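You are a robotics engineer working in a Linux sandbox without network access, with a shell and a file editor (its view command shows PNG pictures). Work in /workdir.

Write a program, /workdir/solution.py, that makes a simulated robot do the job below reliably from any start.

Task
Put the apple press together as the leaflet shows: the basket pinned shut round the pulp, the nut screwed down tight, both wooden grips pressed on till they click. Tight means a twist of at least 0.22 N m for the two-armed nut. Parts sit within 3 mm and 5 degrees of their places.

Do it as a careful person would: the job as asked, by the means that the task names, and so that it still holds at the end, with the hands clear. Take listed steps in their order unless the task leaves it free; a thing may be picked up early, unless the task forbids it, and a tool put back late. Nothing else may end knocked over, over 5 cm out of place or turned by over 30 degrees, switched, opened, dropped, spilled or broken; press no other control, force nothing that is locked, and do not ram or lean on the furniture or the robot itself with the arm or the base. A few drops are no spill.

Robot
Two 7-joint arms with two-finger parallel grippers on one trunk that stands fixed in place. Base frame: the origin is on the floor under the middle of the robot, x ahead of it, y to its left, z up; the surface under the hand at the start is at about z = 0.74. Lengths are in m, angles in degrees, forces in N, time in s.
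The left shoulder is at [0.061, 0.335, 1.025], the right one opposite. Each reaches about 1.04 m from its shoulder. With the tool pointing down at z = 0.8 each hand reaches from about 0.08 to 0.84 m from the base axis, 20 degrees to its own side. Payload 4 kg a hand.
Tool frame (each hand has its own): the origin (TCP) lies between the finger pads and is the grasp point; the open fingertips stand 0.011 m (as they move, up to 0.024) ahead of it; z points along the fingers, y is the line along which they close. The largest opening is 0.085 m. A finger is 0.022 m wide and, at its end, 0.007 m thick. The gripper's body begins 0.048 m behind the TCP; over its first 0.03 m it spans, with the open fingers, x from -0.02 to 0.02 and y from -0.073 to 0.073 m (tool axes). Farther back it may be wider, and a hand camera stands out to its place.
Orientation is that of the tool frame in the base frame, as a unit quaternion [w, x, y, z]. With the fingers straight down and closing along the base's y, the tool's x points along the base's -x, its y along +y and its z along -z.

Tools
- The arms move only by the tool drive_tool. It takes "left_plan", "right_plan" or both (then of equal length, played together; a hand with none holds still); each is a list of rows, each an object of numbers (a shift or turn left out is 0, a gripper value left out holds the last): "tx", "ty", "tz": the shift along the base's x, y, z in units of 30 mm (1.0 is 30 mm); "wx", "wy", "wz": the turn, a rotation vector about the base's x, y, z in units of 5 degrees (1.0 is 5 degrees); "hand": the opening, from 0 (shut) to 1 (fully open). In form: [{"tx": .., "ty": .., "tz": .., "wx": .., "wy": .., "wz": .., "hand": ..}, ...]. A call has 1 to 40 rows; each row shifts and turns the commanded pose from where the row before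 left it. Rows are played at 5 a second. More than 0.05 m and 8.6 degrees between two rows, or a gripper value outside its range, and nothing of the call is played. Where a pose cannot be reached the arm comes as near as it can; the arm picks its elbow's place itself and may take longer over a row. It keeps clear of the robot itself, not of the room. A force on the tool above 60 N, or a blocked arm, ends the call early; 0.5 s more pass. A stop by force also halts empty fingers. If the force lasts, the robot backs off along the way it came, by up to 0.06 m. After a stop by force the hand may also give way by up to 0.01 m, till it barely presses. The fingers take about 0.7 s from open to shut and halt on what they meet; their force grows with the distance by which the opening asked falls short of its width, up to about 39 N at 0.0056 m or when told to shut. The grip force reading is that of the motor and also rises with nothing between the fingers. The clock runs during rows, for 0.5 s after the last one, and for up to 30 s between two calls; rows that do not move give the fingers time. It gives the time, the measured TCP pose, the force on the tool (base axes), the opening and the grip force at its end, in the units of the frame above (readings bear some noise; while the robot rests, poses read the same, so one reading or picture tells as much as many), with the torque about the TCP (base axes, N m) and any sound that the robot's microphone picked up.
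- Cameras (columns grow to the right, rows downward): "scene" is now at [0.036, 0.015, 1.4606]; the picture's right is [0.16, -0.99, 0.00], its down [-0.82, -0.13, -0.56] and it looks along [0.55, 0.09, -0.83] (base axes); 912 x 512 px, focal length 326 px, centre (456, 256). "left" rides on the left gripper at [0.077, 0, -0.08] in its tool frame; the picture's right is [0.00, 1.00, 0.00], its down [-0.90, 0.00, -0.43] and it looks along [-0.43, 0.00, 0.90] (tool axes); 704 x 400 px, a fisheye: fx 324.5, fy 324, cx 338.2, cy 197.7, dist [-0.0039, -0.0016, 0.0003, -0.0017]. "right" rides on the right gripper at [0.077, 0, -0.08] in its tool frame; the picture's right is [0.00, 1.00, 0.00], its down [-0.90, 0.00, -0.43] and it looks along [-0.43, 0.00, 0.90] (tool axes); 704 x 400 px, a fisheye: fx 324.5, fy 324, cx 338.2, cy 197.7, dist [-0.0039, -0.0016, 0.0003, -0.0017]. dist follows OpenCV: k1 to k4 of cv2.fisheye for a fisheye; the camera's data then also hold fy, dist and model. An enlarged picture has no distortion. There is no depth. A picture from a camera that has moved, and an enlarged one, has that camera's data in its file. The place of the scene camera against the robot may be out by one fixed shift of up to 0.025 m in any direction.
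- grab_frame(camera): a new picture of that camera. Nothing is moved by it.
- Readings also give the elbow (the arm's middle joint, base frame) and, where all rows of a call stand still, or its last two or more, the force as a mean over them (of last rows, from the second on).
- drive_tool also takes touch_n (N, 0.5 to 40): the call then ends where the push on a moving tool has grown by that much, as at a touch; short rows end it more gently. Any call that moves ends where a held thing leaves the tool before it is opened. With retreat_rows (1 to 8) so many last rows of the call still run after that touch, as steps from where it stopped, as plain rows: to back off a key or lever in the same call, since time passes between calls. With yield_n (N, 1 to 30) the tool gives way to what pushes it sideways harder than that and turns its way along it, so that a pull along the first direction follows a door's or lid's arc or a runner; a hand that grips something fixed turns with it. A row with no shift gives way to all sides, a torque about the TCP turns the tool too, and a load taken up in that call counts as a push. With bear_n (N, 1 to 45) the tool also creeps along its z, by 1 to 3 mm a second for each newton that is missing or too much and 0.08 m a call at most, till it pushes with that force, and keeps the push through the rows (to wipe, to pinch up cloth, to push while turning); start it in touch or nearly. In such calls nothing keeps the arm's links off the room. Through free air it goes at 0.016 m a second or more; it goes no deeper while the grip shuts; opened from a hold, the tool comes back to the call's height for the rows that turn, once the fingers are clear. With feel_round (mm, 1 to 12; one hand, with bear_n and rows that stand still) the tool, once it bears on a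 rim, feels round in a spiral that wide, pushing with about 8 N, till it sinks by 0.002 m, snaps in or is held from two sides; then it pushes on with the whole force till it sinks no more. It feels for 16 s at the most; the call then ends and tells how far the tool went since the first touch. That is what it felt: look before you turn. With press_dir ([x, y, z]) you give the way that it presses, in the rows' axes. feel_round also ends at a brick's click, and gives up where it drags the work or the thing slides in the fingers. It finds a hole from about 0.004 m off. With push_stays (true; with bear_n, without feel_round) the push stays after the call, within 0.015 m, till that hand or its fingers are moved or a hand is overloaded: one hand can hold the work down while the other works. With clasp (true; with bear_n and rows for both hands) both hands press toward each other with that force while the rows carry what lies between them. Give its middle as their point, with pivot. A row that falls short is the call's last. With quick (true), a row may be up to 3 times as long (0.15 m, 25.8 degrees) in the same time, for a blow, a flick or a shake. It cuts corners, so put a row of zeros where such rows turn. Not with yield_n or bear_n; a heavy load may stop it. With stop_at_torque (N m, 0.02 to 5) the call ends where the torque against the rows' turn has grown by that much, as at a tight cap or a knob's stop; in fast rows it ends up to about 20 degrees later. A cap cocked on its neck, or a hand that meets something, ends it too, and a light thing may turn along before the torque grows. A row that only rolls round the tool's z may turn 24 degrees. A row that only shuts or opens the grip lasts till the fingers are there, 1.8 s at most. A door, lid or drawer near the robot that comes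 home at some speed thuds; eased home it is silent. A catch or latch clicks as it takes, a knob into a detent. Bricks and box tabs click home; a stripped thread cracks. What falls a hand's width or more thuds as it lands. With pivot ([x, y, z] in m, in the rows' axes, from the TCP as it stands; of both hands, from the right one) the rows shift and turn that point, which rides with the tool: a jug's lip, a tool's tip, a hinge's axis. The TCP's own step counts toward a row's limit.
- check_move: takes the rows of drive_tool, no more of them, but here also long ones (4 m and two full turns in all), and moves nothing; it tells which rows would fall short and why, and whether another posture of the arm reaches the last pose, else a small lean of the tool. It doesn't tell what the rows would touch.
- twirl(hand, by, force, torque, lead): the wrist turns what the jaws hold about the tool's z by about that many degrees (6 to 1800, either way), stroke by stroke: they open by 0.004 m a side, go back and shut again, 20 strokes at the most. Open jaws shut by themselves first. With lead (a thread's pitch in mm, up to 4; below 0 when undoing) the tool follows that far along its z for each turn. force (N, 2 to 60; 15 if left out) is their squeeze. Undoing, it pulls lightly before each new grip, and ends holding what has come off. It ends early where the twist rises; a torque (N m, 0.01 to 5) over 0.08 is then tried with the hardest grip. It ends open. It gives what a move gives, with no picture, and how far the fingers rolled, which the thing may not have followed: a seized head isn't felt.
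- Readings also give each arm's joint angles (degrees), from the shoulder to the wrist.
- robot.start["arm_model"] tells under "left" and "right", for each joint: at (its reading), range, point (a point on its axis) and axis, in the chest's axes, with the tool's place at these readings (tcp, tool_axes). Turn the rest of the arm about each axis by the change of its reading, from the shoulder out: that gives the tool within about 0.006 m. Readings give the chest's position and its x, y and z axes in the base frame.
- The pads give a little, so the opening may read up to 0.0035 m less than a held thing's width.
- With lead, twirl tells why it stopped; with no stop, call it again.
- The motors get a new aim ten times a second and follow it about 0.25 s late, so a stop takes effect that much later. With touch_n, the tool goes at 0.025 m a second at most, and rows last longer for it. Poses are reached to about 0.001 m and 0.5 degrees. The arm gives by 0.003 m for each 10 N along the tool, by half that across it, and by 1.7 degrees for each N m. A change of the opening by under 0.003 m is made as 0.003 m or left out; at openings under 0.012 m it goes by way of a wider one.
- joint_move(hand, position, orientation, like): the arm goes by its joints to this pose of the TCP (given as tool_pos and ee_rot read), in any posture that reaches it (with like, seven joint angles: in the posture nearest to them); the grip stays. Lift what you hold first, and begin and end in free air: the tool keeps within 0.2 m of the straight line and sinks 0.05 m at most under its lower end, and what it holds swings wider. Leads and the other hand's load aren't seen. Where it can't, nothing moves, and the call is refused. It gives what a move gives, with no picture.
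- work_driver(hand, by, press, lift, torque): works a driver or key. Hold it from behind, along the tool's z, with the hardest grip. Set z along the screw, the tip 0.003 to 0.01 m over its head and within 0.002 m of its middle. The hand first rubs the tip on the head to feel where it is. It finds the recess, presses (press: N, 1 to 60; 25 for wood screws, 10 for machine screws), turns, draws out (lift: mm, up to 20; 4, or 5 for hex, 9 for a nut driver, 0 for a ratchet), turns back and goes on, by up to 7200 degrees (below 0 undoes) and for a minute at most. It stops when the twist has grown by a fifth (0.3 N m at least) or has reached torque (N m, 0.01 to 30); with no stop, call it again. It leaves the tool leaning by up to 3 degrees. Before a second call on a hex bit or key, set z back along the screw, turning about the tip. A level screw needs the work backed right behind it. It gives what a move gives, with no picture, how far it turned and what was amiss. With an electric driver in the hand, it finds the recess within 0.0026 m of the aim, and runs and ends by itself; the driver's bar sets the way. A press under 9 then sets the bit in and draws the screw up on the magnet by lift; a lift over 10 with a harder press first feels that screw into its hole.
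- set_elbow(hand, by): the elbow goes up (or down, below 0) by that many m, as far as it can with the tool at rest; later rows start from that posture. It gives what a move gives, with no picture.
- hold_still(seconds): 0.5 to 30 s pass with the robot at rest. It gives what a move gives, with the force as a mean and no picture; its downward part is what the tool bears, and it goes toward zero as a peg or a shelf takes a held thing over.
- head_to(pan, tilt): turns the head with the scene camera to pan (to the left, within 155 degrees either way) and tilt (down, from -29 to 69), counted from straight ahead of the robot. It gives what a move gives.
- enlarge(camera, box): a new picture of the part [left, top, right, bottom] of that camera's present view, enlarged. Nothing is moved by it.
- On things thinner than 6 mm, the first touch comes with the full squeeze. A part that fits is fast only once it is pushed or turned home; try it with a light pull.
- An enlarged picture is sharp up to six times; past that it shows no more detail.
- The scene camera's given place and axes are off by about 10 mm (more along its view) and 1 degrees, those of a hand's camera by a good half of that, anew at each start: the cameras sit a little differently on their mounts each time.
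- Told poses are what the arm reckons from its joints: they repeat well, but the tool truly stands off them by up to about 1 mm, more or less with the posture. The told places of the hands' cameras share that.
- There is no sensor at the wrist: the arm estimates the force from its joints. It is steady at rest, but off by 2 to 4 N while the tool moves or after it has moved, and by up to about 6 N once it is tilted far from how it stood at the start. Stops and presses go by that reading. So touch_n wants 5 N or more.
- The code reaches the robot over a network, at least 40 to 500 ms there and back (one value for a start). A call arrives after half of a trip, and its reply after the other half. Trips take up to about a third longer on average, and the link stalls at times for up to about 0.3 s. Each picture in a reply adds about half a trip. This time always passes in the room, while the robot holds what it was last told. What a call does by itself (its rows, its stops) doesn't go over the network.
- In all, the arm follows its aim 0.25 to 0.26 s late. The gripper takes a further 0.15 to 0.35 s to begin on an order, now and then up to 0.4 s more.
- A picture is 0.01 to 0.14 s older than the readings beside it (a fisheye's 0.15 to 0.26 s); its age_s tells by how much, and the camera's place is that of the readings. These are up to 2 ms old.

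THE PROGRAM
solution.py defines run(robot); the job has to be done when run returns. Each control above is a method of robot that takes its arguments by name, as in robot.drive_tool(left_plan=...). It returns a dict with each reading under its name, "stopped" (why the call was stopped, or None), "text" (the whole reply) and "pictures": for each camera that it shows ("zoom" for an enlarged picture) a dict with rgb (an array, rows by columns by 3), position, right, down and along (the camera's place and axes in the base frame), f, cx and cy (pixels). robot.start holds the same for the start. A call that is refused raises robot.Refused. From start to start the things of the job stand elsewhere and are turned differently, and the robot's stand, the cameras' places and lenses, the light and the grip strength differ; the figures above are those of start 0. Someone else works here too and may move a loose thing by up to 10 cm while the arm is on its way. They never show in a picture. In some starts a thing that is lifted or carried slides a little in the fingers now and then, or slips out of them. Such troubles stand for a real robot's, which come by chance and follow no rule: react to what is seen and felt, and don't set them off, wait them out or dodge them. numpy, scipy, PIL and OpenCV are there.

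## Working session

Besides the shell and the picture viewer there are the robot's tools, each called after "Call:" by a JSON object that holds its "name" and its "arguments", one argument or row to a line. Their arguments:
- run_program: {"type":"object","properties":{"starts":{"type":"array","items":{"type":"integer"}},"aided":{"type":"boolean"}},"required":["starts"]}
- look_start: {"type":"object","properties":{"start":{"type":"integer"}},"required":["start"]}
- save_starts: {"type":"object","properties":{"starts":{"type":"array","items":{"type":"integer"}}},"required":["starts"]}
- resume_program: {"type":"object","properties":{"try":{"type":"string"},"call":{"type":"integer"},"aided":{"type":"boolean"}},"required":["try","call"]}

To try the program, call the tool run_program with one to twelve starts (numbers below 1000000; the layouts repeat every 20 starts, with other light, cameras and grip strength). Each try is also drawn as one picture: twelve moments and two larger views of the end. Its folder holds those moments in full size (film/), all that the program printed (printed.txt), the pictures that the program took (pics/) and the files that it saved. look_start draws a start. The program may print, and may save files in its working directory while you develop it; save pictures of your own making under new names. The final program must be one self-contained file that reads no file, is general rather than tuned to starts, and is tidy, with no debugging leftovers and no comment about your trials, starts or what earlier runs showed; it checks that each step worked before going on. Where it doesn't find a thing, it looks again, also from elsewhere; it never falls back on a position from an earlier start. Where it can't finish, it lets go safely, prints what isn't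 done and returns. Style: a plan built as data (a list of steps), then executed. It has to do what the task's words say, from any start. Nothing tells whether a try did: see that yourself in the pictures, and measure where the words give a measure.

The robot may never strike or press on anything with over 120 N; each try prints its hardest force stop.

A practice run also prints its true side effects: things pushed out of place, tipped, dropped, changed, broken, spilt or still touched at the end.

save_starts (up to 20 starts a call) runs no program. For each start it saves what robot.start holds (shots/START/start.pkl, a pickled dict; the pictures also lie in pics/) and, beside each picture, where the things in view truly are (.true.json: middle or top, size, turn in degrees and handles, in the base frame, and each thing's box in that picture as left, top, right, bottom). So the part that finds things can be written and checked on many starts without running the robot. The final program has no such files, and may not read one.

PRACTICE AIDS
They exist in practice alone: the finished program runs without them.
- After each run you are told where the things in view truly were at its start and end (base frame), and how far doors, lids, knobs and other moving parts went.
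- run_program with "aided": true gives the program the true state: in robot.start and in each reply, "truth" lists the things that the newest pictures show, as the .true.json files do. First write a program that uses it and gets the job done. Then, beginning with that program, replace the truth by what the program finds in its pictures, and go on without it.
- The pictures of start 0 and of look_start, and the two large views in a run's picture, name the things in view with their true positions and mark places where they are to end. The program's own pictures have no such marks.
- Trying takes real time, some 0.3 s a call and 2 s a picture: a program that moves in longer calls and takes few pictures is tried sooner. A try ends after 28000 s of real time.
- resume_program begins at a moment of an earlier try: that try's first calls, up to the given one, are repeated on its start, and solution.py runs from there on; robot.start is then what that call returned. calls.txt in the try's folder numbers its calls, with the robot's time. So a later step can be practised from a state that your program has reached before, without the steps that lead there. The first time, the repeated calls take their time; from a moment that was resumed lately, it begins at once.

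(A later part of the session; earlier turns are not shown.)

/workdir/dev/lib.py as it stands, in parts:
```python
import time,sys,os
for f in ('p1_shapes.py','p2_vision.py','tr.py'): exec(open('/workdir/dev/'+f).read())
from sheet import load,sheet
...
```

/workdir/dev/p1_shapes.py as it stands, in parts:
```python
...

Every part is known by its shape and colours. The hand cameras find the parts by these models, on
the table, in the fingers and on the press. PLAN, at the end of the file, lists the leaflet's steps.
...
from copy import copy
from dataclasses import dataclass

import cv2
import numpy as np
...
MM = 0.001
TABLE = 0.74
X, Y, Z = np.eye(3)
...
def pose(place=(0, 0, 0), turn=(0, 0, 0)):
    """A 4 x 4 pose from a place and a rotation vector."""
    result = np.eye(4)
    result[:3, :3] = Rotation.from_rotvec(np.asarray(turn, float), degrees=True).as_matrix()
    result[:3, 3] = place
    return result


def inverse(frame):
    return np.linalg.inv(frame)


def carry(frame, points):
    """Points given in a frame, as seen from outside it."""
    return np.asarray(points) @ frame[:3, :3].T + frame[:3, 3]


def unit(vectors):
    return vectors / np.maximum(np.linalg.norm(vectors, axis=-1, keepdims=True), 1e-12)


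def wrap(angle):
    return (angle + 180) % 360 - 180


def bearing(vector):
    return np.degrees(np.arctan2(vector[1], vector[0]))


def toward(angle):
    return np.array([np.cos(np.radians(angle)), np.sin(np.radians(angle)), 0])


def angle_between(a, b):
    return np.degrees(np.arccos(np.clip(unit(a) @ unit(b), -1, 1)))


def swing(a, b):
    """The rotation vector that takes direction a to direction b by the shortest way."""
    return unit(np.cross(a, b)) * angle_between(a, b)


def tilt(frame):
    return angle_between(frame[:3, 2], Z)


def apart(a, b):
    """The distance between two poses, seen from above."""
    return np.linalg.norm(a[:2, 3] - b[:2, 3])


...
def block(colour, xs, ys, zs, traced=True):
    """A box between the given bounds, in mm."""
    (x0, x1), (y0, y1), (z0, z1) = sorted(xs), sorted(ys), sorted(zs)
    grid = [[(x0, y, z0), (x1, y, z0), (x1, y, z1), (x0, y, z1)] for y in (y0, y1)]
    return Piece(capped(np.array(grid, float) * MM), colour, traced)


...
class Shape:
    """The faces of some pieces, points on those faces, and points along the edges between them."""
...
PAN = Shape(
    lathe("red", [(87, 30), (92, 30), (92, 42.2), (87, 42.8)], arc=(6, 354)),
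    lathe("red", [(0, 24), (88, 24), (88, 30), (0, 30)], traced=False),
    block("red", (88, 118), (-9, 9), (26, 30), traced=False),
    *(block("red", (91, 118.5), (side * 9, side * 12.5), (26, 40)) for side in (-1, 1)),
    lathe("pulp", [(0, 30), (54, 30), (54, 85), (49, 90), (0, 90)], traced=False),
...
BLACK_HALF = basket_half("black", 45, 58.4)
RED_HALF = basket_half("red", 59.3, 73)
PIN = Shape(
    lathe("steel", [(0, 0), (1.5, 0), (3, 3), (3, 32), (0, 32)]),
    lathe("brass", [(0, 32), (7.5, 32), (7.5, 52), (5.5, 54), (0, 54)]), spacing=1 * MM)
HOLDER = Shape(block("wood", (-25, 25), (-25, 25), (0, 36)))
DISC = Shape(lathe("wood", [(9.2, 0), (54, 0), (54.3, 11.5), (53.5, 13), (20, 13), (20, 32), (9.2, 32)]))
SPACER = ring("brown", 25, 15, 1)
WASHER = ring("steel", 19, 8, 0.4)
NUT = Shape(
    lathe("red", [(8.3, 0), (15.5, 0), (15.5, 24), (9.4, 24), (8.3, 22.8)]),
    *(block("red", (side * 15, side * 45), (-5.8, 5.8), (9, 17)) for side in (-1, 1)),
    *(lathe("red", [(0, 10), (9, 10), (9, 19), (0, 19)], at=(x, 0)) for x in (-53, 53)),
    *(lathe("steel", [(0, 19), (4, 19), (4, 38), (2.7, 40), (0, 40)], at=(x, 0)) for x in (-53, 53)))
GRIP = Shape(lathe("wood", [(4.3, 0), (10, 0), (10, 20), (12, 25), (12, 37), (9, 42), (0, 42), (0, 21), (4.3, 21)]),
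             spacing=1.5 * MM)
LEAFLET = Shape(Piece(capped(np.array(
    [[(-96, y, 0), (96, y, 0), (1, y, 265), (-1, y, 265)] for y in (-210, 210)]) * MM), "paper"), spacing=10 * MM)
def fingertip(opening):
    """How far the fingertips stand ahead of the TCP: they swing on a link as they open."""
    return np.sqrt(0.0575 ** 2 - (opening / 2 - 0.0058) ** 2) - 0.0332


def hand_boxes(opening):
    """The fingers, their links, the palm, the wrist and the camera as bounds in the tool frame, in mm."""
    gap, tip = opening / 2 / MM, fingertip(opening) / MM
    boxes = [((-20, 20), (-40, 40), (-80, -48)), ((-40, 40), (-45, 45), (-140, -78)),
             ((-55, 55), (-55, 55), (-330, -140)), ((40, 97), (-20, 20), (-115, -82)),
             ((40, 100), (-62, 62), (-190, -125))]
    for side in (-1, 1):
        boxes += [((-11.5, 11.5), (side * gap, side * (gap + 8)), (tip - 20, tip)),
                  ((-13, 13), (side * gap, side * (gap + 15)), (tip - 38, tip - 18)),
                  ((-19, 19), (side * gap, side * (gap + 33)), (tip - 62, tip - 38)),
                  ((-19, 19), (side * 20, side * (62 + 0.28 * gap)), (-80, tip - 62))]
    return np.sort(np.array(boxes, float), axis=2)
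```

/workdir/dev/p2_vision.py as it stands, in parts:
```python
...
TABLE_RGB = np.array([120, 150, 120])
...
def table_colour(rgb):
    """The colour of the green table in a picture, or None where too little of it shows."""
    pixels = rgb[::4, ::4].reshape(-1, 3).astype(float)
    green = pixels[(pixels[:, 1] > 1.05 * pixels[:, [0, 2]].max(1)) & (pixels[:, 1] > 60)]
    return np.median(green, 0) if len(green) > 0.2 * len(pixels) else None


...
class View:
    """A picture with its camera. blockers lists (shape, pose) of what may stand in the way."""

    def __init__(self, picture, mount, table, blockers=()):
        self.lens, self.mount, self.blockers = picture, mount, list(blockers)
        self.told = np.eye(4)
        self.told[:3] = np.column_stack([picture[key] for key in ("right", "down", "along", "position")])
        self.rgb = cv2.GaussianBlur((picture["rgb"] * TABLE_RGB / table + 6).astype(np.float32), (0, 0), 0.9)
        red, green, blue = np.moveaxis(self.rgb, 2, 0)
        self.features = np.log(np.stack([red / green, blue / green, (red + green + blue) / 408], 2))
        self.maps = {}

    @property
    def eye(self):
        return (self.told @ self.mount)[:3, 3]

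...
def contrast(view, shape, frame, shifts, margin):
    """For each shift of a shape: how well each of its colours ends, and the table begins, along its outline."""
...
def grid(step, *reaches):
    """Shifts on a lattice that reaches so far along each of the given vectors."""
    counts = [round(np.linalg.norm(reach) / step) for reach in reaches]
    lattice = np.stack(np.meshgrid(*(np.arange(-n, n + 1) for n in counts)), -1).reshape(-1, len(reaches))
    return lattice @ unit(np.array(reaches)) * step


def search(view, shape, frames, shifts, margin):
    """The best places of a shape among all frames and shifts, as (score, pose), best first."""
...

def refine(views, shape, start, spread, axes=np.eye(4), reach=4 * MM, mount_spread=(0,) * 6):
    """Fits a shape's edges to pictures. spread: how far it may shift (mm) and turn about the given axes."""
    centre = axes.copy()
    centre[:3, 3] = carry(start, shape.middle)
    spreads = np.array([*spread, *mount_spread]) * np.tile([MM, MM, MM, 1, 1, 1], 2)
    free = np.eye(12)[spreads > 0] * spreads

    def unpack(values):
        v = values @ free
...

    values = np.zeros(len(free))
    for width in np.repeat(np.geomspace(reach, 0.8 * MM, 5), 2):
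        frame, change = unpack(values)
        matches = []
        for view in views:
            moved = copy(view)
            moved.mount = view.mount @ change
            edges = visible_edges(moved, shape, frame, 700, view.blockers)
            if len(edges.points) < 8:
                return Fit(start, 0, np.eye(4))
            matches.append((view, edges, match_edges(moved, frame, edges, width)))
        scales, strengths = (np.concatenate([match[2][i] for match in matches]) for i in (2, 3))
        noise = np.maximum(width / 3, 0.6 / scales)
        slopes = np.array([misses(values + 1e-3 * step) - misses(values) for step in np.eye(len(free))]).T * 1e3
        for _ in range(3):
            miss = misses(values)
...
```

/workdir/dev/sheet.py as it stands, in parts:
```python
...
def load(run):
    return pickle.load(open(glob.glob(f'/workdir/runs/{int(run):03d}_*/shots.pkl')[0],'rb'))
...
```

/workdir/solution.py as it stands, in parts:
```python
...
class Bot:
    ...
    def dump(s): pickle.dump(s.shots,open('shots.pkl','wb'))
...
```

```bash
cd /workdir/dev; python - <<'EOF'
s=open('p2_vision.py').read()
s=s.replace('''    """A picture with its camera. blockers lists (shape, pose) of what may stand in the way."""

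    def __init__(self, picture, mount, table, blockers=()):
        self.lens, self.mount, self.blockers = picture, mount, list(blockers)
''','''    """A picture with its camera. mount corrects the camera's told pose; fingers is (shape, pose)."""

    def __init__(self, picture, mount, table, fingers=None):
        self.lens, self.mount, self.fingers = picture, mount, fingers
''')
s=s.replace("def refine(views, shape, start, spread, axes=np.eye(4), reach=4 * MM, mount_spread=(0,) * 6):","def refine(views, shape, start, spread, axes=np.eye(4), blockers=(), reach=4 * MM, mount_spread=(0,) * 6):")
s=s.replace("700, view.blockers)","700, [view.fingers, *blockers])")
open('p2_vision.py','w').write(s)
s=open('p1_shapes.py').read()
a=s.index('def hand_boxes')
s=s[:a]+'''@cache
def hand_shape(opening, whole=True):
    """The fingers and the palm in the tool frame, at an opening in mm; with whole, also the wrist and camera."""
    gap, tip = opening / 2, fingertip(opening * MM) / MM
    boxes = [((-20, 20), (-40, 40), (-80, -48))]
    for side in (-1, 1):
        boxes += [((-11.5, 11.5), (side * gap, side * (gap + 8)), (tip - 20, tip)),
                  ((-13, 13), (side * gap, side * (gap + 15)), (tip - 38, tip - 18)),
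                  ((-19, 19), (side * gap, side * (gap + 33)), (tip - 62, tip - 38)),
                  ((-19, 19), (side * 20, side * (62 + 0.28 * gap)), (-80, tip - 62))]
    if whole:
        boxes += [((-40, 40), (-45, 45), (-140, -78)), ((-55, 55), (-55, 55), (-330, -140)),
                  ((40, 97), (-20, 20), (-115, -82)), ((40, 100), (-62, 62), (-190, -125))]
    return Shape(*(block("black", *box, traced=False) for box in boxes), spacing=4 * MM)
'''
s=s.replace("from dataclasses import dataclass\n","from dataclasses import dataclass\nfrom functools import cache\n")
s=s.replace('''def inverse(frame):''','''def raised(frame, by):
    return pose(by * Z) @ frame


def inverse(frame):''')
open('p1_shapes.py','w').write(s)
EOF
cat > p3_motion.py <<'EOF'


# ---------------------------------------------------------------------------------------- hands

SHOULDERS = {"left": np.array([0.061, 0.335, 1.025]), "right": np.array([0.061, -0.335, 1.025])}
CAMERA = pose((0.077, 0, -0.08)) @ pose(turn=-25.5 * Y) @ pose(turn=90 * Z)
WIDEST = 0.085
TOUCH = 6


class Trouble(Exception):
    """Something went wrong in a way that another attempt may mend."""


class NotDone(Exception):
    """A step can't be finished."""


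def pointing(yaw, pitch=0):
    """The tool pointing down with its camera toward yaw + 180; pitch leans its body away from the camera."""
    return pose(turn=yaw * Z) @ pose(turn=(180 + pitch) * Y)


def lean_and_yaw(tool):
    lean = swing(-Z, tool[:3, 2])
    return lean, bearing(-(pose(turn=-lean) @ tool)[:3, 0])


def drive_row(start, end):
    shift = (end[:3, 3] - start[:3, 3]) / 0.03
    turn = Rotation.from_matrix(end[:3, :3] @ start[:3, :3].T).as_rotvec(degrees=True) / 5
    return dict(zip(("tx", "ty", "tz", "wx", "wy", "wz"), map(float, (*shift, *turn))))


class Hand:
    """One arm with its gripper and camera. readings is shared by both hands and holds the newest reply."""

    def __init__(self, robot, side, readings):
        self.robot, self.side, self.readings = robot, side, readings
        self.aim = self.tool
        self.mount = np.eye(4)
        self.table = TABLE_RGB
        self.load = None
        self.hold = None

    @property
    def tool(self):
        w, x, y, z = self.readings[f"{self.side}_ee_rot"]
        return pose(self.readings[f"{self.side}_tool_pos"], Rotation.from_quat([x, y, z, w]).as_rotvec(degrees=True))

    @property
    def opening(self):
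        return self.readings[f"{self.side}_grip_width"]

    def call(self, control, **arguments):
        reply = getattr(self.robot, control)(**arguments)
        self.readings.update(reply)
        if reply["stopped"] or control == "twirl" or "bear_n" in arguments:
            self.aim = self.tool
        if self.load:
            part = self.load
            part.frame = self.tool @ self.hold
            if self.opening < part.kind.width / 2 or "left the tool" in reply["text"]:
                self.load, part.known = None, False
                raise Trouble(f"the {part.name} slipped out of the fingers")
        return reply

    def drive(self, rows, **options):
        return self.call("drive_tool", **{f"{self.side}_plan": rows}, **options)

    def wrist(self, tool):
        """Roughly how far the last joint stands from the middle of its range at a pose."""
        return wrap(lean_and_yaw(tool)[1] - bearing(tool[:3, 3] - SHOULDERS[self.side]) - 180)

    def path(self, start, goal, step):
        """Poses along a straight line, turning the way round that the wrist's range allows."""
        (lean, yaw), (last_lean, last_yaw) = lean_and_yaw(start), lean_and_yaw(goal)
        joint = self.readings[f"{self.side}_joint angles"][6] * (1 if self.side == "right" else -1)
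        shift = goal[:3, 3] - start[:3, 3]
        rough = self.wrist(goal) - joint
        turn = wrap(last_yaw - yaw)
        if abs(turn) > 20:
            turn = rough + wrap(turn - rough)
        count = int(max(np.linalg.norm(shift) / step, (abs(turn) + np.linalg.norm(last_lean - lean)) / 8)) + 1
        return [pose(start[:3, 3] + k * shift, lean + k * (last_lean - lean)) @ pointing(yaw + k * turn)
                for k in np.linspace(0, 1, count + 1)]

    def move(self, goal, step=0.035, **options):
        """Goes straight to a pose and settles. Tells whether it got there without a stop."""
        poses = self.path(self.aim, goal, step)
        poses += poses[-1:] * 2
        for first in range(0, len(poses) - 1, 40):
            leg = poses[first:first + 41]
            self.aim = leg[-1]
            if self.drive([drive_row(*pair) for pair in zip(leg, leg[1:])], **options)["stopped"]:
                return False
        return True

    def feel(self, goal, step=3 * MM, force=TOUCH):
        """Goes slowly toward a pose until it touches something. Gives the distance that is left."""
        self.move(goal, step, touch_n=force)
        return np.linalg.norm(goal[:3, 3] - self.tool[:3, 3])

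    def spread(self, opening):
        self.load = None
        self.drive([{"hand": float(min(opening / WIDEST, 1))}])

    def look(self, point, half):
        """An enlarged picture that shows a point and so much room round it."""
        seen = carry(inverse(self.tool @ CAMERA), point)
        middle = (338, 198) + 324 * unit(seen[:2]) * np.radians(angle_between(seen, Z))
        size = np.clip(324 * np.arctan(half / np.linalg.norm(seen)), 45, 200)
        middle = np.clip(middle, size, np.array([704, 400]) - size)
        reply = self.call("enlarge", camera=self.side, box=[int(edge) for edge in (*middle - size, *middle + size)])
        picture = reply["pictures"]["zoom"]
        table = table_colour(picture["rgb"])
        self.table = self.table if table is None else table
        return View(picture, self.mount, self.table, (hand_shape(round(self.opening / MM), False), self.tool))
EOF
cat > p4_job.py <<'EOF'


# ---------------------------------------------------------------------------------------- parts

def upright(*yaws, height=0):
    return [pose((0, 0, TABLE + height * MM), yaw * Z) for yaw in yaws or (0,)]


def lying(radius, middle):
    return [pose((0, 0, TABLE + radius * MM), yaw * Z) @ pose(turn=90 * Y) @ pose(-middle * MM * Z)
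            for yaw in range(0, 360, 15)]


def pinch(at, depth, width, yaw, pitch=0):
    """The tool's pose in a part's frame, with the fingertips so deep (mm) below the point at (mm)."""
    reach = fingertip(width) - depth * MM / 2 / np.cos(np.radians(pitch))
    return pose((np.array(at) - depth / 2 * Z) * MM) @ pointing(yaw, pitch) @ pose(-reach * Z)


@dataclass
class Kind:
    """What parts of one sort have in common.

    margin: half the width of its slimmest telling feature. rests: the poses it takes on the table.
    width: its size between the fingers. grasps: tool poses in its frame. turns: yaws that serve as well on the press.
    """
    shape: Shape
    margin: float
    rests: list
    width: float = 0
    grasps: list = ()
    turns: tuple = (0,)


ROUND = tuple(range(0, 360, 15))


def half_kind(shape):
    return Kind(shape, 4 * MM, upright(*range(0, 360, 6)), 9 * MM,
                [pinch((60.2, 0, 85), 17, 8 * MM, yaw, 25) for yaw in (-90, 90)])


def round_kind(shape, margin, rests, width, top, depth, pitch=0, yaws=ROUND):
    return Kind(shape, margin * MM, rests, width * MM,
                [pinch((0, 0, top), depth, width * MM, yaw, pitch) for yaw in yaws], ROUND)


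PIN_KIND = round_kind(PIN, 2.5, upright(height=4), 15, 54, 19)
SPACER_KIND = round_kind(SPACER, 3, upright(), 50, 15, 13.5)
GRIP_KIND = round_kind(GRIP, 3, upright(), 24, 42, 30)
HOLDER_KIND = Kind(HOLDER, 4 * MM, upright(*range(0, 90, 10)))
KINDS = {
    "pan": Kind(PAN, 6 * MM, upright(*range(0, 360, 6))),
    "leaflet": Kind(LEAFLET, 10 * MM, upright(*range(-40, 41, 4))),
    "black-eyed half": half_kind(BLACK_HALF),
    "red-eyed half": half_kind(RED_HALF),
    "disc": round_kind(DISC, 5, upright(), 40, 32, 13, pitch=25),
    "first holder": HOLDER_KIND, "second holder": HOLDER_KIND,
    "first pin": PIN_KIND, "second pin": PIN_KIND,
    "nut": round_kind(NUT, 3, upright(*range(0, 180, 6)), 31, 24, 20, yaws=(0, 180)),
    "first spacer": SPACER_KIND, "second spacer": SPACER_KIND,
    "washer": round_kind(WASHER, 2.5, upright(), 38, 8, 7),
    "first grip": GRIP_KIND, "second grip": GRIP_KIND,
}


@dataclass(eq=False)
class Part:
    """frame is where it was last seen, known tells whether that still holds.

    Once it is on the press it rides on the pan, at the pose fitted in the pan's frame.
    """
    name: str
    kind: Kind
    frame: np.ndarray = None
    known: bool = False
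    fitted: np.ndarray = None


# ---------------------------------------------------------------------------------------- bench

OVERLOOKS = [(0.5, 0.1), (0.5, 0.4), (0.48, -0.18), (0.66, 0.1), (0.35, 0.25), (0.35, -0.05),
             (0.62, -0.32), (0.62, 0.5), (0.36, 0.52), (0.38, -0.38)]
PARKED = {"left": pose((0.36, 0.5, 1.1)) @ pointing(200), "right": pose((0.36, -0.42, 1.1)) @ pointing(165)}
ON_TABLE = (10, 10, 0.3, 0, 0, 10)


def camera_over(point, height, yaw, pitch):
    """The tool's pose that has its camera straight over a point, at a height."""
    tool = pointing(yaw, pitch)
    return pose(np.array([point[0], point[1], height]) - (tool @ CAMERA)[:3, 3]) @ tool


class Bench:
    """The robot's two hands and what it knows of the things on the table."""

    def __init__(self, robot):
        readings = dict(robot.start)
        self.hands = {side: Hand(robot, side, readings) for side in SHOULDERS}
        self.parts = {name: Part(name, kind) for name, kind in KINDS.items()}
        self.pan = self.parts["pan"]

    def scenery(self, *left_out):
        return [(part.kind.shape, part.frame) for part in self.parts.values() if part.known and part not in left_out]

    def room(self, hand, *left_out):
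        """Gives a function that tells how much room the hand and its load have at some poses, up to 0.03 m."""
        things = self.scenery(hand.load, *left_out)
        tree = cKDTree(np.concatenate([carry(frame, shape.cloud) for shape, frame in things] + [-Z[None]]))

        def room_at(tools, opening):
            body = hand_shape(round(opening / MM)).cloud
            if hand.load:
                body = np.concatenate([body, carry(hand.hold, hand.load.kind.shape.cloud)])
            return min(0.03, *(tree.query(carry(tool, body), distance_upper_bound=0.03)[0].min() for tool in tools))
        return room_at

    def travel(self, hand, goal):
        """Goes to a pose in free air: up as far as needed, across, and down."""
        room_at, start = self.room(hand), hand.aim
        wanted = min(0.02, room_at([start], hand.opening), room_at([goal], hand.opening)) - MM
        lowest = max(start[2, 3], goal[2, 3])
        legs = [start, goal]
        for height in np.arange(lowest, 1.2, 0.02):
            if room_at(hand.path(*legs, 0.02), hand.opening) >= wanted:
                break
            legs = [raised(end, height - end[2, 3]) for end in (start, goal)]
        for leg in (*legs, goal):
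            if not np.allclose(leg, hand.aim, atol=1e-4) and not hand.move(leg):
                raise Trouble(f"the {hand.side} arm was stopped on its way")

    def take_hand(self, side):
        """Gives a hand, with the other one out of its way."""
        for other in self.hands.values():
            if other.side != side:
                self.travel(other, PARKED[other.side])
        return self.hands[side]

    def side_for(self, point):
        return "left" if point[1] > 0.08 else "right"

    # Finding things

    def fit(self, view, part, start, spread, **options):
        return refine([view], part.kind.shape, start, spread, blockers=self.scenery(part), **options)

    def is_taken(self, part, frame):
        """Whether most of a part at this pose would lie in another thing that is known."""
        points = carry(frame, part.kind.shape.cloud)
        return any(np.mean(cKDTree(carry(place, shape.cloud)).query(points)[0] < 8 * MM) > 0.6
                   for shape, place in self.scenery(part))

    def spot(self, hand, view, part, around, reach, rests):
        """Searches a picture round a point of the table, and confirms the best places in enlarged ones."""
        kind, shape = part.kind, part.kind.shape
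        shifts = grid(1.3 * kind.margin, reach * X, reach * Y)
        frames = [pose((around[0], around[1], 0)) @ rest for rest in rests]
        for score, frame in search(view, shape, frames, shifts, kind.margin)[:5]:
            if score < 0.2 or self.is_taken(part, frame):
                continue
            close = hand.look(carry(frame, shape.middle), 1.3 * shape.radius + 0.01)
            if self.confirm(close, part, frame):
                return True
        return False

    def confirm(self, view, part, start):
        kind = part.kind
        _, frame = search(view, kind.shape, [start], grid(kind.margin / 2, 0.012 * X, 0.012 * Y), kind.margin)[0]
        fit = self.fit(view, part, frame, ON_TABLE, reach=max(kind.margin, 3 * MM))
        score = contrast(view, kind.shape, fit.frame, np.zeros((1, 3)), 0.7 * kind.margin)[0]
        note("confirm", part.name, round(score, 2), round(fit.quality, 2))
        if score < 0.3 or fit.quality < 0.4:
            return False
        part.frame, part.known = fit.frame, True
        return True

    def find(self, parts, spots):
        """Looks down on one spot of the table after another until all these parts are known."""
        for spot in spots:
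            hand = self.take_hand(self.side_for(spot))
            yaw = bearing(np.append(spot, 0) - SHOULDERS[hand.side]) + 180
            self.travel(hand, camera_over(spot, 1.18, yaw, 14))
            view = hand.look(np.append(spot, TABLE), 0.3)
            for part in parts:
                if not part.known:
                    self.spot(hand, view, part, spot, 0.2, part.kind.rests)
            if all(part.known for part in parts):
                return
        raise NotDone("not found: " + ", ".join(part.name for part in parts if not part.known))

    def find_again(self, part):
        last = part.frame[:2, 3]
        part.known = False
        self.find([part], [last] + sorted(OVERLOOKS, key=lambda spot: np.linalg.norm(spot - last)))

    def move_pan(self, frame):
        self.pan.frame = frame
        for part in self.parts.values():
            if part.fitted is not None:
                part.frame = frame @ part.fitted

    def see_pan(self, hand):
        view = hand.look(carry(self.pan.frame, 0.08 * Z), 0.13)
        fit = self.fit(view, self.pan, self.pan.frame, (4, 4, 0, 0, 0, 2))
        if fit.quality < 0.3:
            raise Trouble("the pan isn't where it was")
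        self.move_pan(fit.frame)
        return view

    # Handling things

    def strain(self, hand, tool):
        return (hand.wrist(tool) / 110) ** 6 + (hand.wrist(tool) / 300) ** 2

    def best_pose(self, hand, tools, opening, *left_out):
        """Of some poses of the tool, the index and cost of the one with most room and an easy wrist."""
        room_at = self.room(hand, *left_out)
        costs = [self.strain(hand, tool) + max(0.015 - room_at([tool], opening), 0) ** 2 * 2e4 for tool in tools]
        return int(np.argmin(costs)), min(costs)

    def pick(self, side, part, seat):
        kind = part.kind
        opening = min(kind.width + 0.02, WIDEST)
        for _ in range(4):
            if not part.known:
                self.find_again(part)
            hand = self.take_hand(side)
            grasps = [grasp for grasp in kind.grasps
                      if min(self.strain(hand, seat @ pose(turn=yaw * Z) @ grasp) for yaw in kind.turns) < 3]
            grasp = grasps[self.best_pose(hand, [part.frame @ grasp for grasp in grasps], opening, part)[0]]
            hand.spread(opening)
            before = part.frame
            self.travel(hand, raised(part.frame @ grasp, 0.07))
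            view = hand.look(carry(part.frame, kind.shape.middle), 1.3 * kind.shape.radius + 0.01)
            part.known = self.confirm(view, part, before)
            if part.known and apart(before, part.frame) < 0.015:
                break
        else:
            raise Trouble(f"the {part.name} doesn't stay put")
        goal = part.frame @ grasp
        hand.move(raised(goal, 0.05))
        if hand.feel(goal, 5 * MM) > 3 * MM:
            hand.move(raised(hand.aim, 0.07))
            raise Trouble(f"the fingers met something on their way to the {part.name}")
        hand.spread(0)
        if abs(hand.opening - kind.width) > 4 * MM:
            hand.spread(opening)
            hand.move(raised(hand.aim, 0.07))
            part.known = False
            raise Trouble(f"the fingers missed the {part.name}")
        hand.load, hand.hold = part, inverse(grasp)
        hand.move(raised(hand.aim, 0.04), 0.01)
        self.see_load(hand)
        return hand

    def see_load(self, hand):
        """Measures how the part lies in the fingers; it may have slid down."""
        part, shape = hand.load, hand.load.kind.shape
        view = hand.look(carry(part.frame, shape.middle), 1.15 * shape.radius + 0.005)
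        fits = [self.fit(view, part, raised(part.frame, -drop * MM), (1.5, 0.5, 3, 1, 2, 1.5), axes=hand.tool, reach=3 * MM)
                for drop in (0, 5, 10)]
        best = max(fits, key=lambda fit: fit.quality)
        if best.quality > 0.3:
            part.frame, hand.hold = best.frame, inverse(hand.tool) @ best.frame
        note("hold", part.name, [round(f.quality, 2) for f in fits])
        return view

    def carry_to(self, hand, seat, height):
        """Brings the load to so high over its seat (a pose on the pan), looking at the pan on the way.

        Gives the seat, turned as suits the hand.
        """
        part = hand.load
        seats = [seat @ pose(turn=yaw * Z) for yaw in part.kind.turns]
        tools = [self.pan.frame @ seat @ inverse(hand.hold) for seat in seats]
        room_at = self.room(hand)
        hand.load = None
        best = self.best_pose(hand, tools, hand.opening, part)[0]
        hand.load = part
        self.travel(hand, raised(tools[best], height))
        self.see_pan(hand)
        self.see_load(hand)
        return seats[best]

    def lower(self, hand, seat, beyond=4 * MM, start=0.012):
        """Lowers the load onto its seat. Gives how far above the seat it came to rest."""
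        goal = self.pan.frame @ seat @ inverse(hand.hold)
        hand.move(raised(goal, hand.aim[2, 3] - goal[2, 3]))
        hand.feel(raised(goal, -beyond))
        return hand.tool[2, 3] - goal[2, 3]

    def let_go(self, hand):
        part = hand.load
        hand.spread(part.kind.width + 0.012)
        hand.move(raised(hand.aim, 0.075), 0.02)

    def sits(self, hand, part, seat, yaw=None):
        """Looks whether a part sits on its seat, and if so, books it as a part of the press."""
        yaw = lean_and_yaw(hand.aim)[1] if yaw is None else yaw
        self.travel(hand, camera_over(self.pan.frame[:3, 3], 1.11, yaw, 20))
        part.frame, part.known = self.pan.frame @ seat, True
        view = self.see_pan(hand)
        fit = self.fit(view, part, self.pan.frame @ seat, (3, 3, 2, 2, 2, 3))
        error = inverse(self.pan.frame @ seat) @ fit.frame
        note("sits", part.name, round(fit.quality, 2), error[:3, 3] * 1000, tilt(error), bearing(error[:3, 0]))
        part.frame, part.fitted = fit.frame, inverse(self.pan.frame) @ fit.frame
        return True


# ---------------------------------------------------------------------------------------- steps

def survey(bench):
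    bench.find([bench.pan], OVERLOOKS)


def calibrate(bench, side):
    """Learns how a hand's camera sits on its mount, from views of the pan from several sides."""
    hand, pan = bench.take_hand(side), bench.pan
    middle = bearing(pan.frame[:3, 3] - SHOULDERS[side]) + 180
    views = []
    for turn, pitch, height, aside in ((-110, 25, 1.1, 0), (-40, 0, 1.09, 0.07), (40, 25, 1.14, 0), (110, 0, 1.09, 0.07)):
        bench.travel(hand, camera_over(pan.frame[:3, 3] - aside * toward(middle + turn), height, middle + turn, pitch))
        views.append(hand.look(carry(pan.frame, 0.08 * Z), 0.13))
    fit = refine(views, PAN, pan.frame, (10, 10, 0.3, 0, 0, 3), reach=10 * MM, mount_spread=(6, 6, 6, 1, 1, 1))
    note("mount", side, round(fit.quality, 2), fit.change[:3, 3] * 1000, Rotation.from_matrix(fit.change[:3, :3]).as_rotvec(degrees=True))
    pan.frame, hand.mount = fit.frame, hand.mount @ fit.change


def find_parts(bench):
    bench.find([part for part in bench.parts.values() if not part.known], OVERLOOKS[1:] + OVERLOOKS[:1])


def set_on(bench, side, name, seat, height):
    part = bench.parts[name]
    hand = bench.pick(side, part, bench.pan.frame @ seat)
    seat = bench.carry_to(hand, seat, height)
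    note("rest", name, bench.lower(hand, seat) * 1000)
    bench.see_load(hand)
    bench.let_go(hand)
    bench.sits(hand, part, seat)


def screw_down(bench):
    hand, nut = bench.take_hand("right"), bench.parts["nut"]
    yaw = bearing(nut.frame[:3, 3] - SHOULDERS["right"]) + 180
    goal = pose(nut.frame[:3, 3]) @ pinch((0, 0, 24), 5, NUT_KIND.width, yaw)
    hand.spread(0.045)
    bench.travel(hand, raised(goal, 0.04))
    hand.feel(goal)
    for _ in range(6):
        reply = hand.call("twirl", hand="right", by=1800, force=20, torque=0.33, lead=2)
        if "rose to the torque" in reply["text"]:
            break
    hand.move(raised(hand.aim, 0.075), 0.02)
    hand.spread(0.06)
    bench.travel(hand, camera_over(nut.frame[:3, 3], 1.11, yaw, 20))
    view = bench.see_pan(hand)
    frames = [bench.pan.frame @ at(0, 0, 160, yaw) for yaw in range(0, 180, 5)]
    _, frame = search(view, NUT, frames, np.zeros((1, 3)), 3 * MM)[0]
    fit = bench.fit(view, nut, frame, (1, 1, 3, 0, 0, 5))
    nut.frame, nut.fitted = fit.frame, inverse(bench.pan.frame) @ fit.frame


def press_grip(bench, name, end):
    part = bench.parts[name]
    seat = bench.parts["nut"].fitted @ at(53 * end, 0, 20)
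    hand = bench.pick("right", part, bench.pan.frame @ seat)
    seat = bench.carry_to(hand, seat, 0.04)
    note("rest", name, bench.lower(hand, seat) * 1000)
    reply = hand.drive([{"tx": 0.0}] * 8, bear_n=19)
    bench.let_go(hand)
    bench.sits(hand, part, seat)


def at(x, y, z, yaw=0):
    return pose(np.array([x, y, z]) * MM, yaw * Z)


NUT_KIND = KINDS["nut"]
PLAN = [
    ("find the pan", survey, ()),
    ("calibrate right", calibrate, ("right",)),
    ("calibrate left", calibrate, ("left",)),
    ("find the parts", find_parts, ()),
    ("black half", set_on, ("left", "black-eyed half", at(-1, 0, 30, 180), 0.08)),
    ("red half", set_on, ("left", "red-eyed half", at(1, 0, 30), 0.105)),
    ("pin", set_on, ("left", "first pin", at(0.5, 80, 71), 0.05)),
    ("pin", set_on, ("left", "second pin", at(0.5, -80, 71), 0.05)),
    ("disc", set_on, ("right", "disc", at(0, 0, 90), 0.11)),
    ("spacer", set_on, ("right", "first spacer", at(0, 0, 122), 0.08)),
    ("spacer", set_on, ("right", "second spacer", at(0, 0, 137), 0.065)),
    ("washer", set_on, ("right", "washer", at(0, 0, 152), 0.05)),
    ("nut", set_on, ("right", "nut", at(0, 0, 172), 0.03)),
    ("screw", screw_down, ()),
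    ("grip", press_grip, ("first grip", 1)),
    ("grip", press_grip, ("second grip", -1)),
]


def run(robot):
    bench = Bench(robot)
    for title, action, arguments in PLAN:
        for attempt in range(4):
            note("STEP", title, attempt)
            try:
                action(bench, *arguments)
                break
            except Trouble as trouble:
                note("TROUBLE", trouble)
            except NotDone as trouble:
                note("NOTDONE", trouble)
                return
    for side in SHOULDERS:
        bench.take_hand(side)
EOF
cat > dbg.py <<'EOF'


# ===== development wrapper =====
import pickle as _pk, time as _tm, traceback as _tb, os as _os
np.set_printoptions(precision=2, suppress=True, linewidth=220)
_ST = {"t": 0.0, "truth": None, "n": 0, "rec": [], "log": "log.txt", "pics": 0}
def note(*a):
    with open(_ST["log"], "a") as f: print("%6.1f" % _ST["t"], *a, file=f)
def _truth_frame(t):
    n=t['name']; c=np.array([*t['centre'][:2],t['foot_top_z'][0]]); y=t['yaw']
    if 'pan' in n: return 'PAN',pose(c+.0131*toward(y+90),Z*(y-90))
    if 'half' in n: return ('BLACK_HALF' if 'black' in n else 'RED_HALF'),pose(c-.028*toward(y+90),Z*(y+90))
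    for k,s in (('holder','HOLDER'),('brass','PIN'),('disc','DISC'),('spacer','SPACER'),('washer','WASHER'),('nut','NUT'),('grip','GRIP'),('leaflet','LEAFLET')):
        if k in n: return s,pose(c,Z*(y+90*(s=='LEAFLET')))
    return None,None
class _Spy:
    def __init__(s, robot): s._r = robot; s.start = robot.start; s.Refused = getattr(robot, "Refused", RuntimeError)
    def __getattr__(s, name):
        def f(**k):
            r = getattr(s._r, name)(**k); _ST["n"] += 1; _ST["t"] = r.get("time_s", _ST["t"])
            if r.get("truth"): _ST["truth"] = r["truth"]
            q = dict(r); q["pictures"] = {c: {**p, "rgb": cv2.imencode(".png", p["rgb"], [cv2.IMWRITE_PNG_COMPRESSION, 1])[1]} for c, p in (r.get("pictures") or {}).items()}
            _ST["rec"].append((name, k, q))
            h = k.get("hand") or k.get("camera") or ("left" if "left_plan" in k else "right")
            extra = [l[:150] for l in r["text"].split("\n") if l and not l.startswith(("left_", "right_", "chest", "head", "time_s", "left joints", "right joints"))]
            if name == "enlarge": return r
            if h + "_tool_pos" not in r: note("#%d" % _ST["n"], name, extra); return r
            w, x, y, z = r[h + "_ee_rot"]; T = pose(r[h + "_tool_pos"], Rotation.from_quat([x, y, z, w]).as_rotvec(degrees=True)); l, yw = lean_and_yaw(T)
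            o = {a: b for a, b in k.items() if not a.endswith("_plan") and a != "hand"}
            note("    #%d" % _ST["n"], name[:5], h[0], np.round(T[:3, 3] * 1000, 1), "yaw %.1f lean %.1f" % (yw, np.linalg.norm(l)), "F", r[h + "_ft_force"], "w", r[h + "_grip_width"], "j7", r[h + "_joint angles"][6], o or "", extra or "")
            return r
        return f
_refine = refine
def refine(views, shape, start, *a, **k):
    t0 = _tm.time(); fit = _refine(views, shape, start, *a, **k)
    nm = [n for n, s in globals().items() if s is shape and n.isupper()]; nm = nm[0] if nm else "?"; out = ""
    c = [(t, _truth_frame(t)[1]) for t in _ST["truth"] or [] if _truth_frame(t)[0] == nm]
    if c:
        t, T = min(c, key=lambda x: np.linalg.norm(x[1][:3, 3] - fit.frame[:3, 3]))
        out = "| true-err %s yaw %.1f truetilt %s" % (np.round((fit.frame[:3, 3] - T[:3, 3]) * 1000, 1), wrap(bearing(fit.frame[:3, 0]) - bearing(T[:3, 0])), t["tilt"])
    note("  fit #%d" % _ST["n"], nm, "q %.2f" % fit.quality, np.round(fit.frame[:3, 3] * 1000, 1), "yaw %.1f tilt %.1f" % (bearing(fit.frame[:3, 0]), tilt(fit.frame)), "d", np.round((fit.frame[:3, 3] - start[:3, 3]) * 1000, 1), out)
    if "hook" in _ST: _ST["hook"](views, shape, start, fit, a, k)
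    return fit
_run = run
def run(robot):
    try: _run(_Spy(robot))
    except Exception: note(_tb.format_exc()); print(_tb.format_exc())
    finally:
        if "hook" not in _ST: _pk.dump((dict(robot.start), _ST["rec"]), open("rec.pkl", "wb"))
EOF
cat > build.sh <<'EOF'
cd /workdir/dev; cat p1_shapes.py p2_vision.py p3_motion.py p4_job.py "$@" dbg.py > ../solution.py; python -c "exec(open('../solution.py').read()); print('ok', CAMERA)"
EOF
time sh build.sh
```

```text
ok [[ 0.   -0.9  -0.43  0.08]
 [ 1.    0.    0.    0.  ]
 [ 0.   -0.43  0.9  -0.08]
 [ 0.    0.    0.    1.  ]]
real	0m1.091s
user	0m1.018s
sys	0m0.133s
```

Call:
{"name": "run_program", "arguments": {
  "starts": [1],
  "aided": true
}}

```text
start 1: the program ran to its end; ended at 732 s after 344 calls; force stops 0; side effects: none; picture: runs/011_start1/film.png
truly, at the start (base frame, m): iron press pan middle [0.433, 0.087, 0.83], turned -92.0 degrees; basket half with black eyes middle [0.586, 0.322, 0.783], turned -106.0 degrees; basket half with red eyes middle [0.359, 0.367, 0.783], turned 106.0 degrees; pressing disc middle [0.591, -0.087, 0.756], turned -90.0 degrees; thick steel washer middle [0.411, -0.263, 0.744], turned -121.0 degrees; brass-headed pin middle [0.47, 0.403, 0.771], turned -105.0 degrees; dark spacer block middle [0.454, -0.056, 0.747], turned -81.0 degrees; brass-headed pin middle [0.445, 0.514, 0.771], turned -105.0 degrees; dark spacer block middle [0.396, -0.136, 0.747], turned -78.0 degrees; two-armed nut middle [0.314, -0.128, 0.76], turned -82.0 degrees; wooden grip middle [0.649, -0.19, 0.761], turned -107.0 degrees; wooden grip middle [0.476, -0.255, 0.761], turned -65.0 degrees; pin holder middle [0.47, 0.403, 0.758], turned -105.0 degrees
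truly, at the end (base frame, m): iron press pan middle [0.433, 0.087, 0.83], turned -92.0 degrees; basket half with black eyes middle [0.474, 0.085, 0.813], turned -93.0 degrees; basket half with red eyes middle [0.418, 0.089, 0.813], turned 87.0 degrees; pressing disc middle [0.447, 0.086, 0.846], turned -132.0 degrees; thick steel washer middle [0.448, 0.087, 0.896], turned -96.0 degrees; brass-headed pin middle [0.442, 0.007, 0.838], turned 179.0 degrees; dark spacer block middle [0.447, 0.087, 0.869], turned 26.0 degrees; brass-headed pin middle [0.45, 0.166, 0.838], turned -167.0 degrees; dark spacer block middle [0.448, 0.086, 0.884], turned -79.0 degrees; two-armed nut middle [0.447, 0.086, 0.92], turned 132.0 degrees; wooden grip middle [0.649, -0.19, 0.761], turned -107.0 degrees; wooden grip middle [0.481, 0.048, 0.941], turned -67.0 degrees; pin holder middle [0.445, 0.514, 0.758], turned -105.0 degrees; pin holder middle [0.47, 0.403, 0.758], turned -105.0 degrees
```

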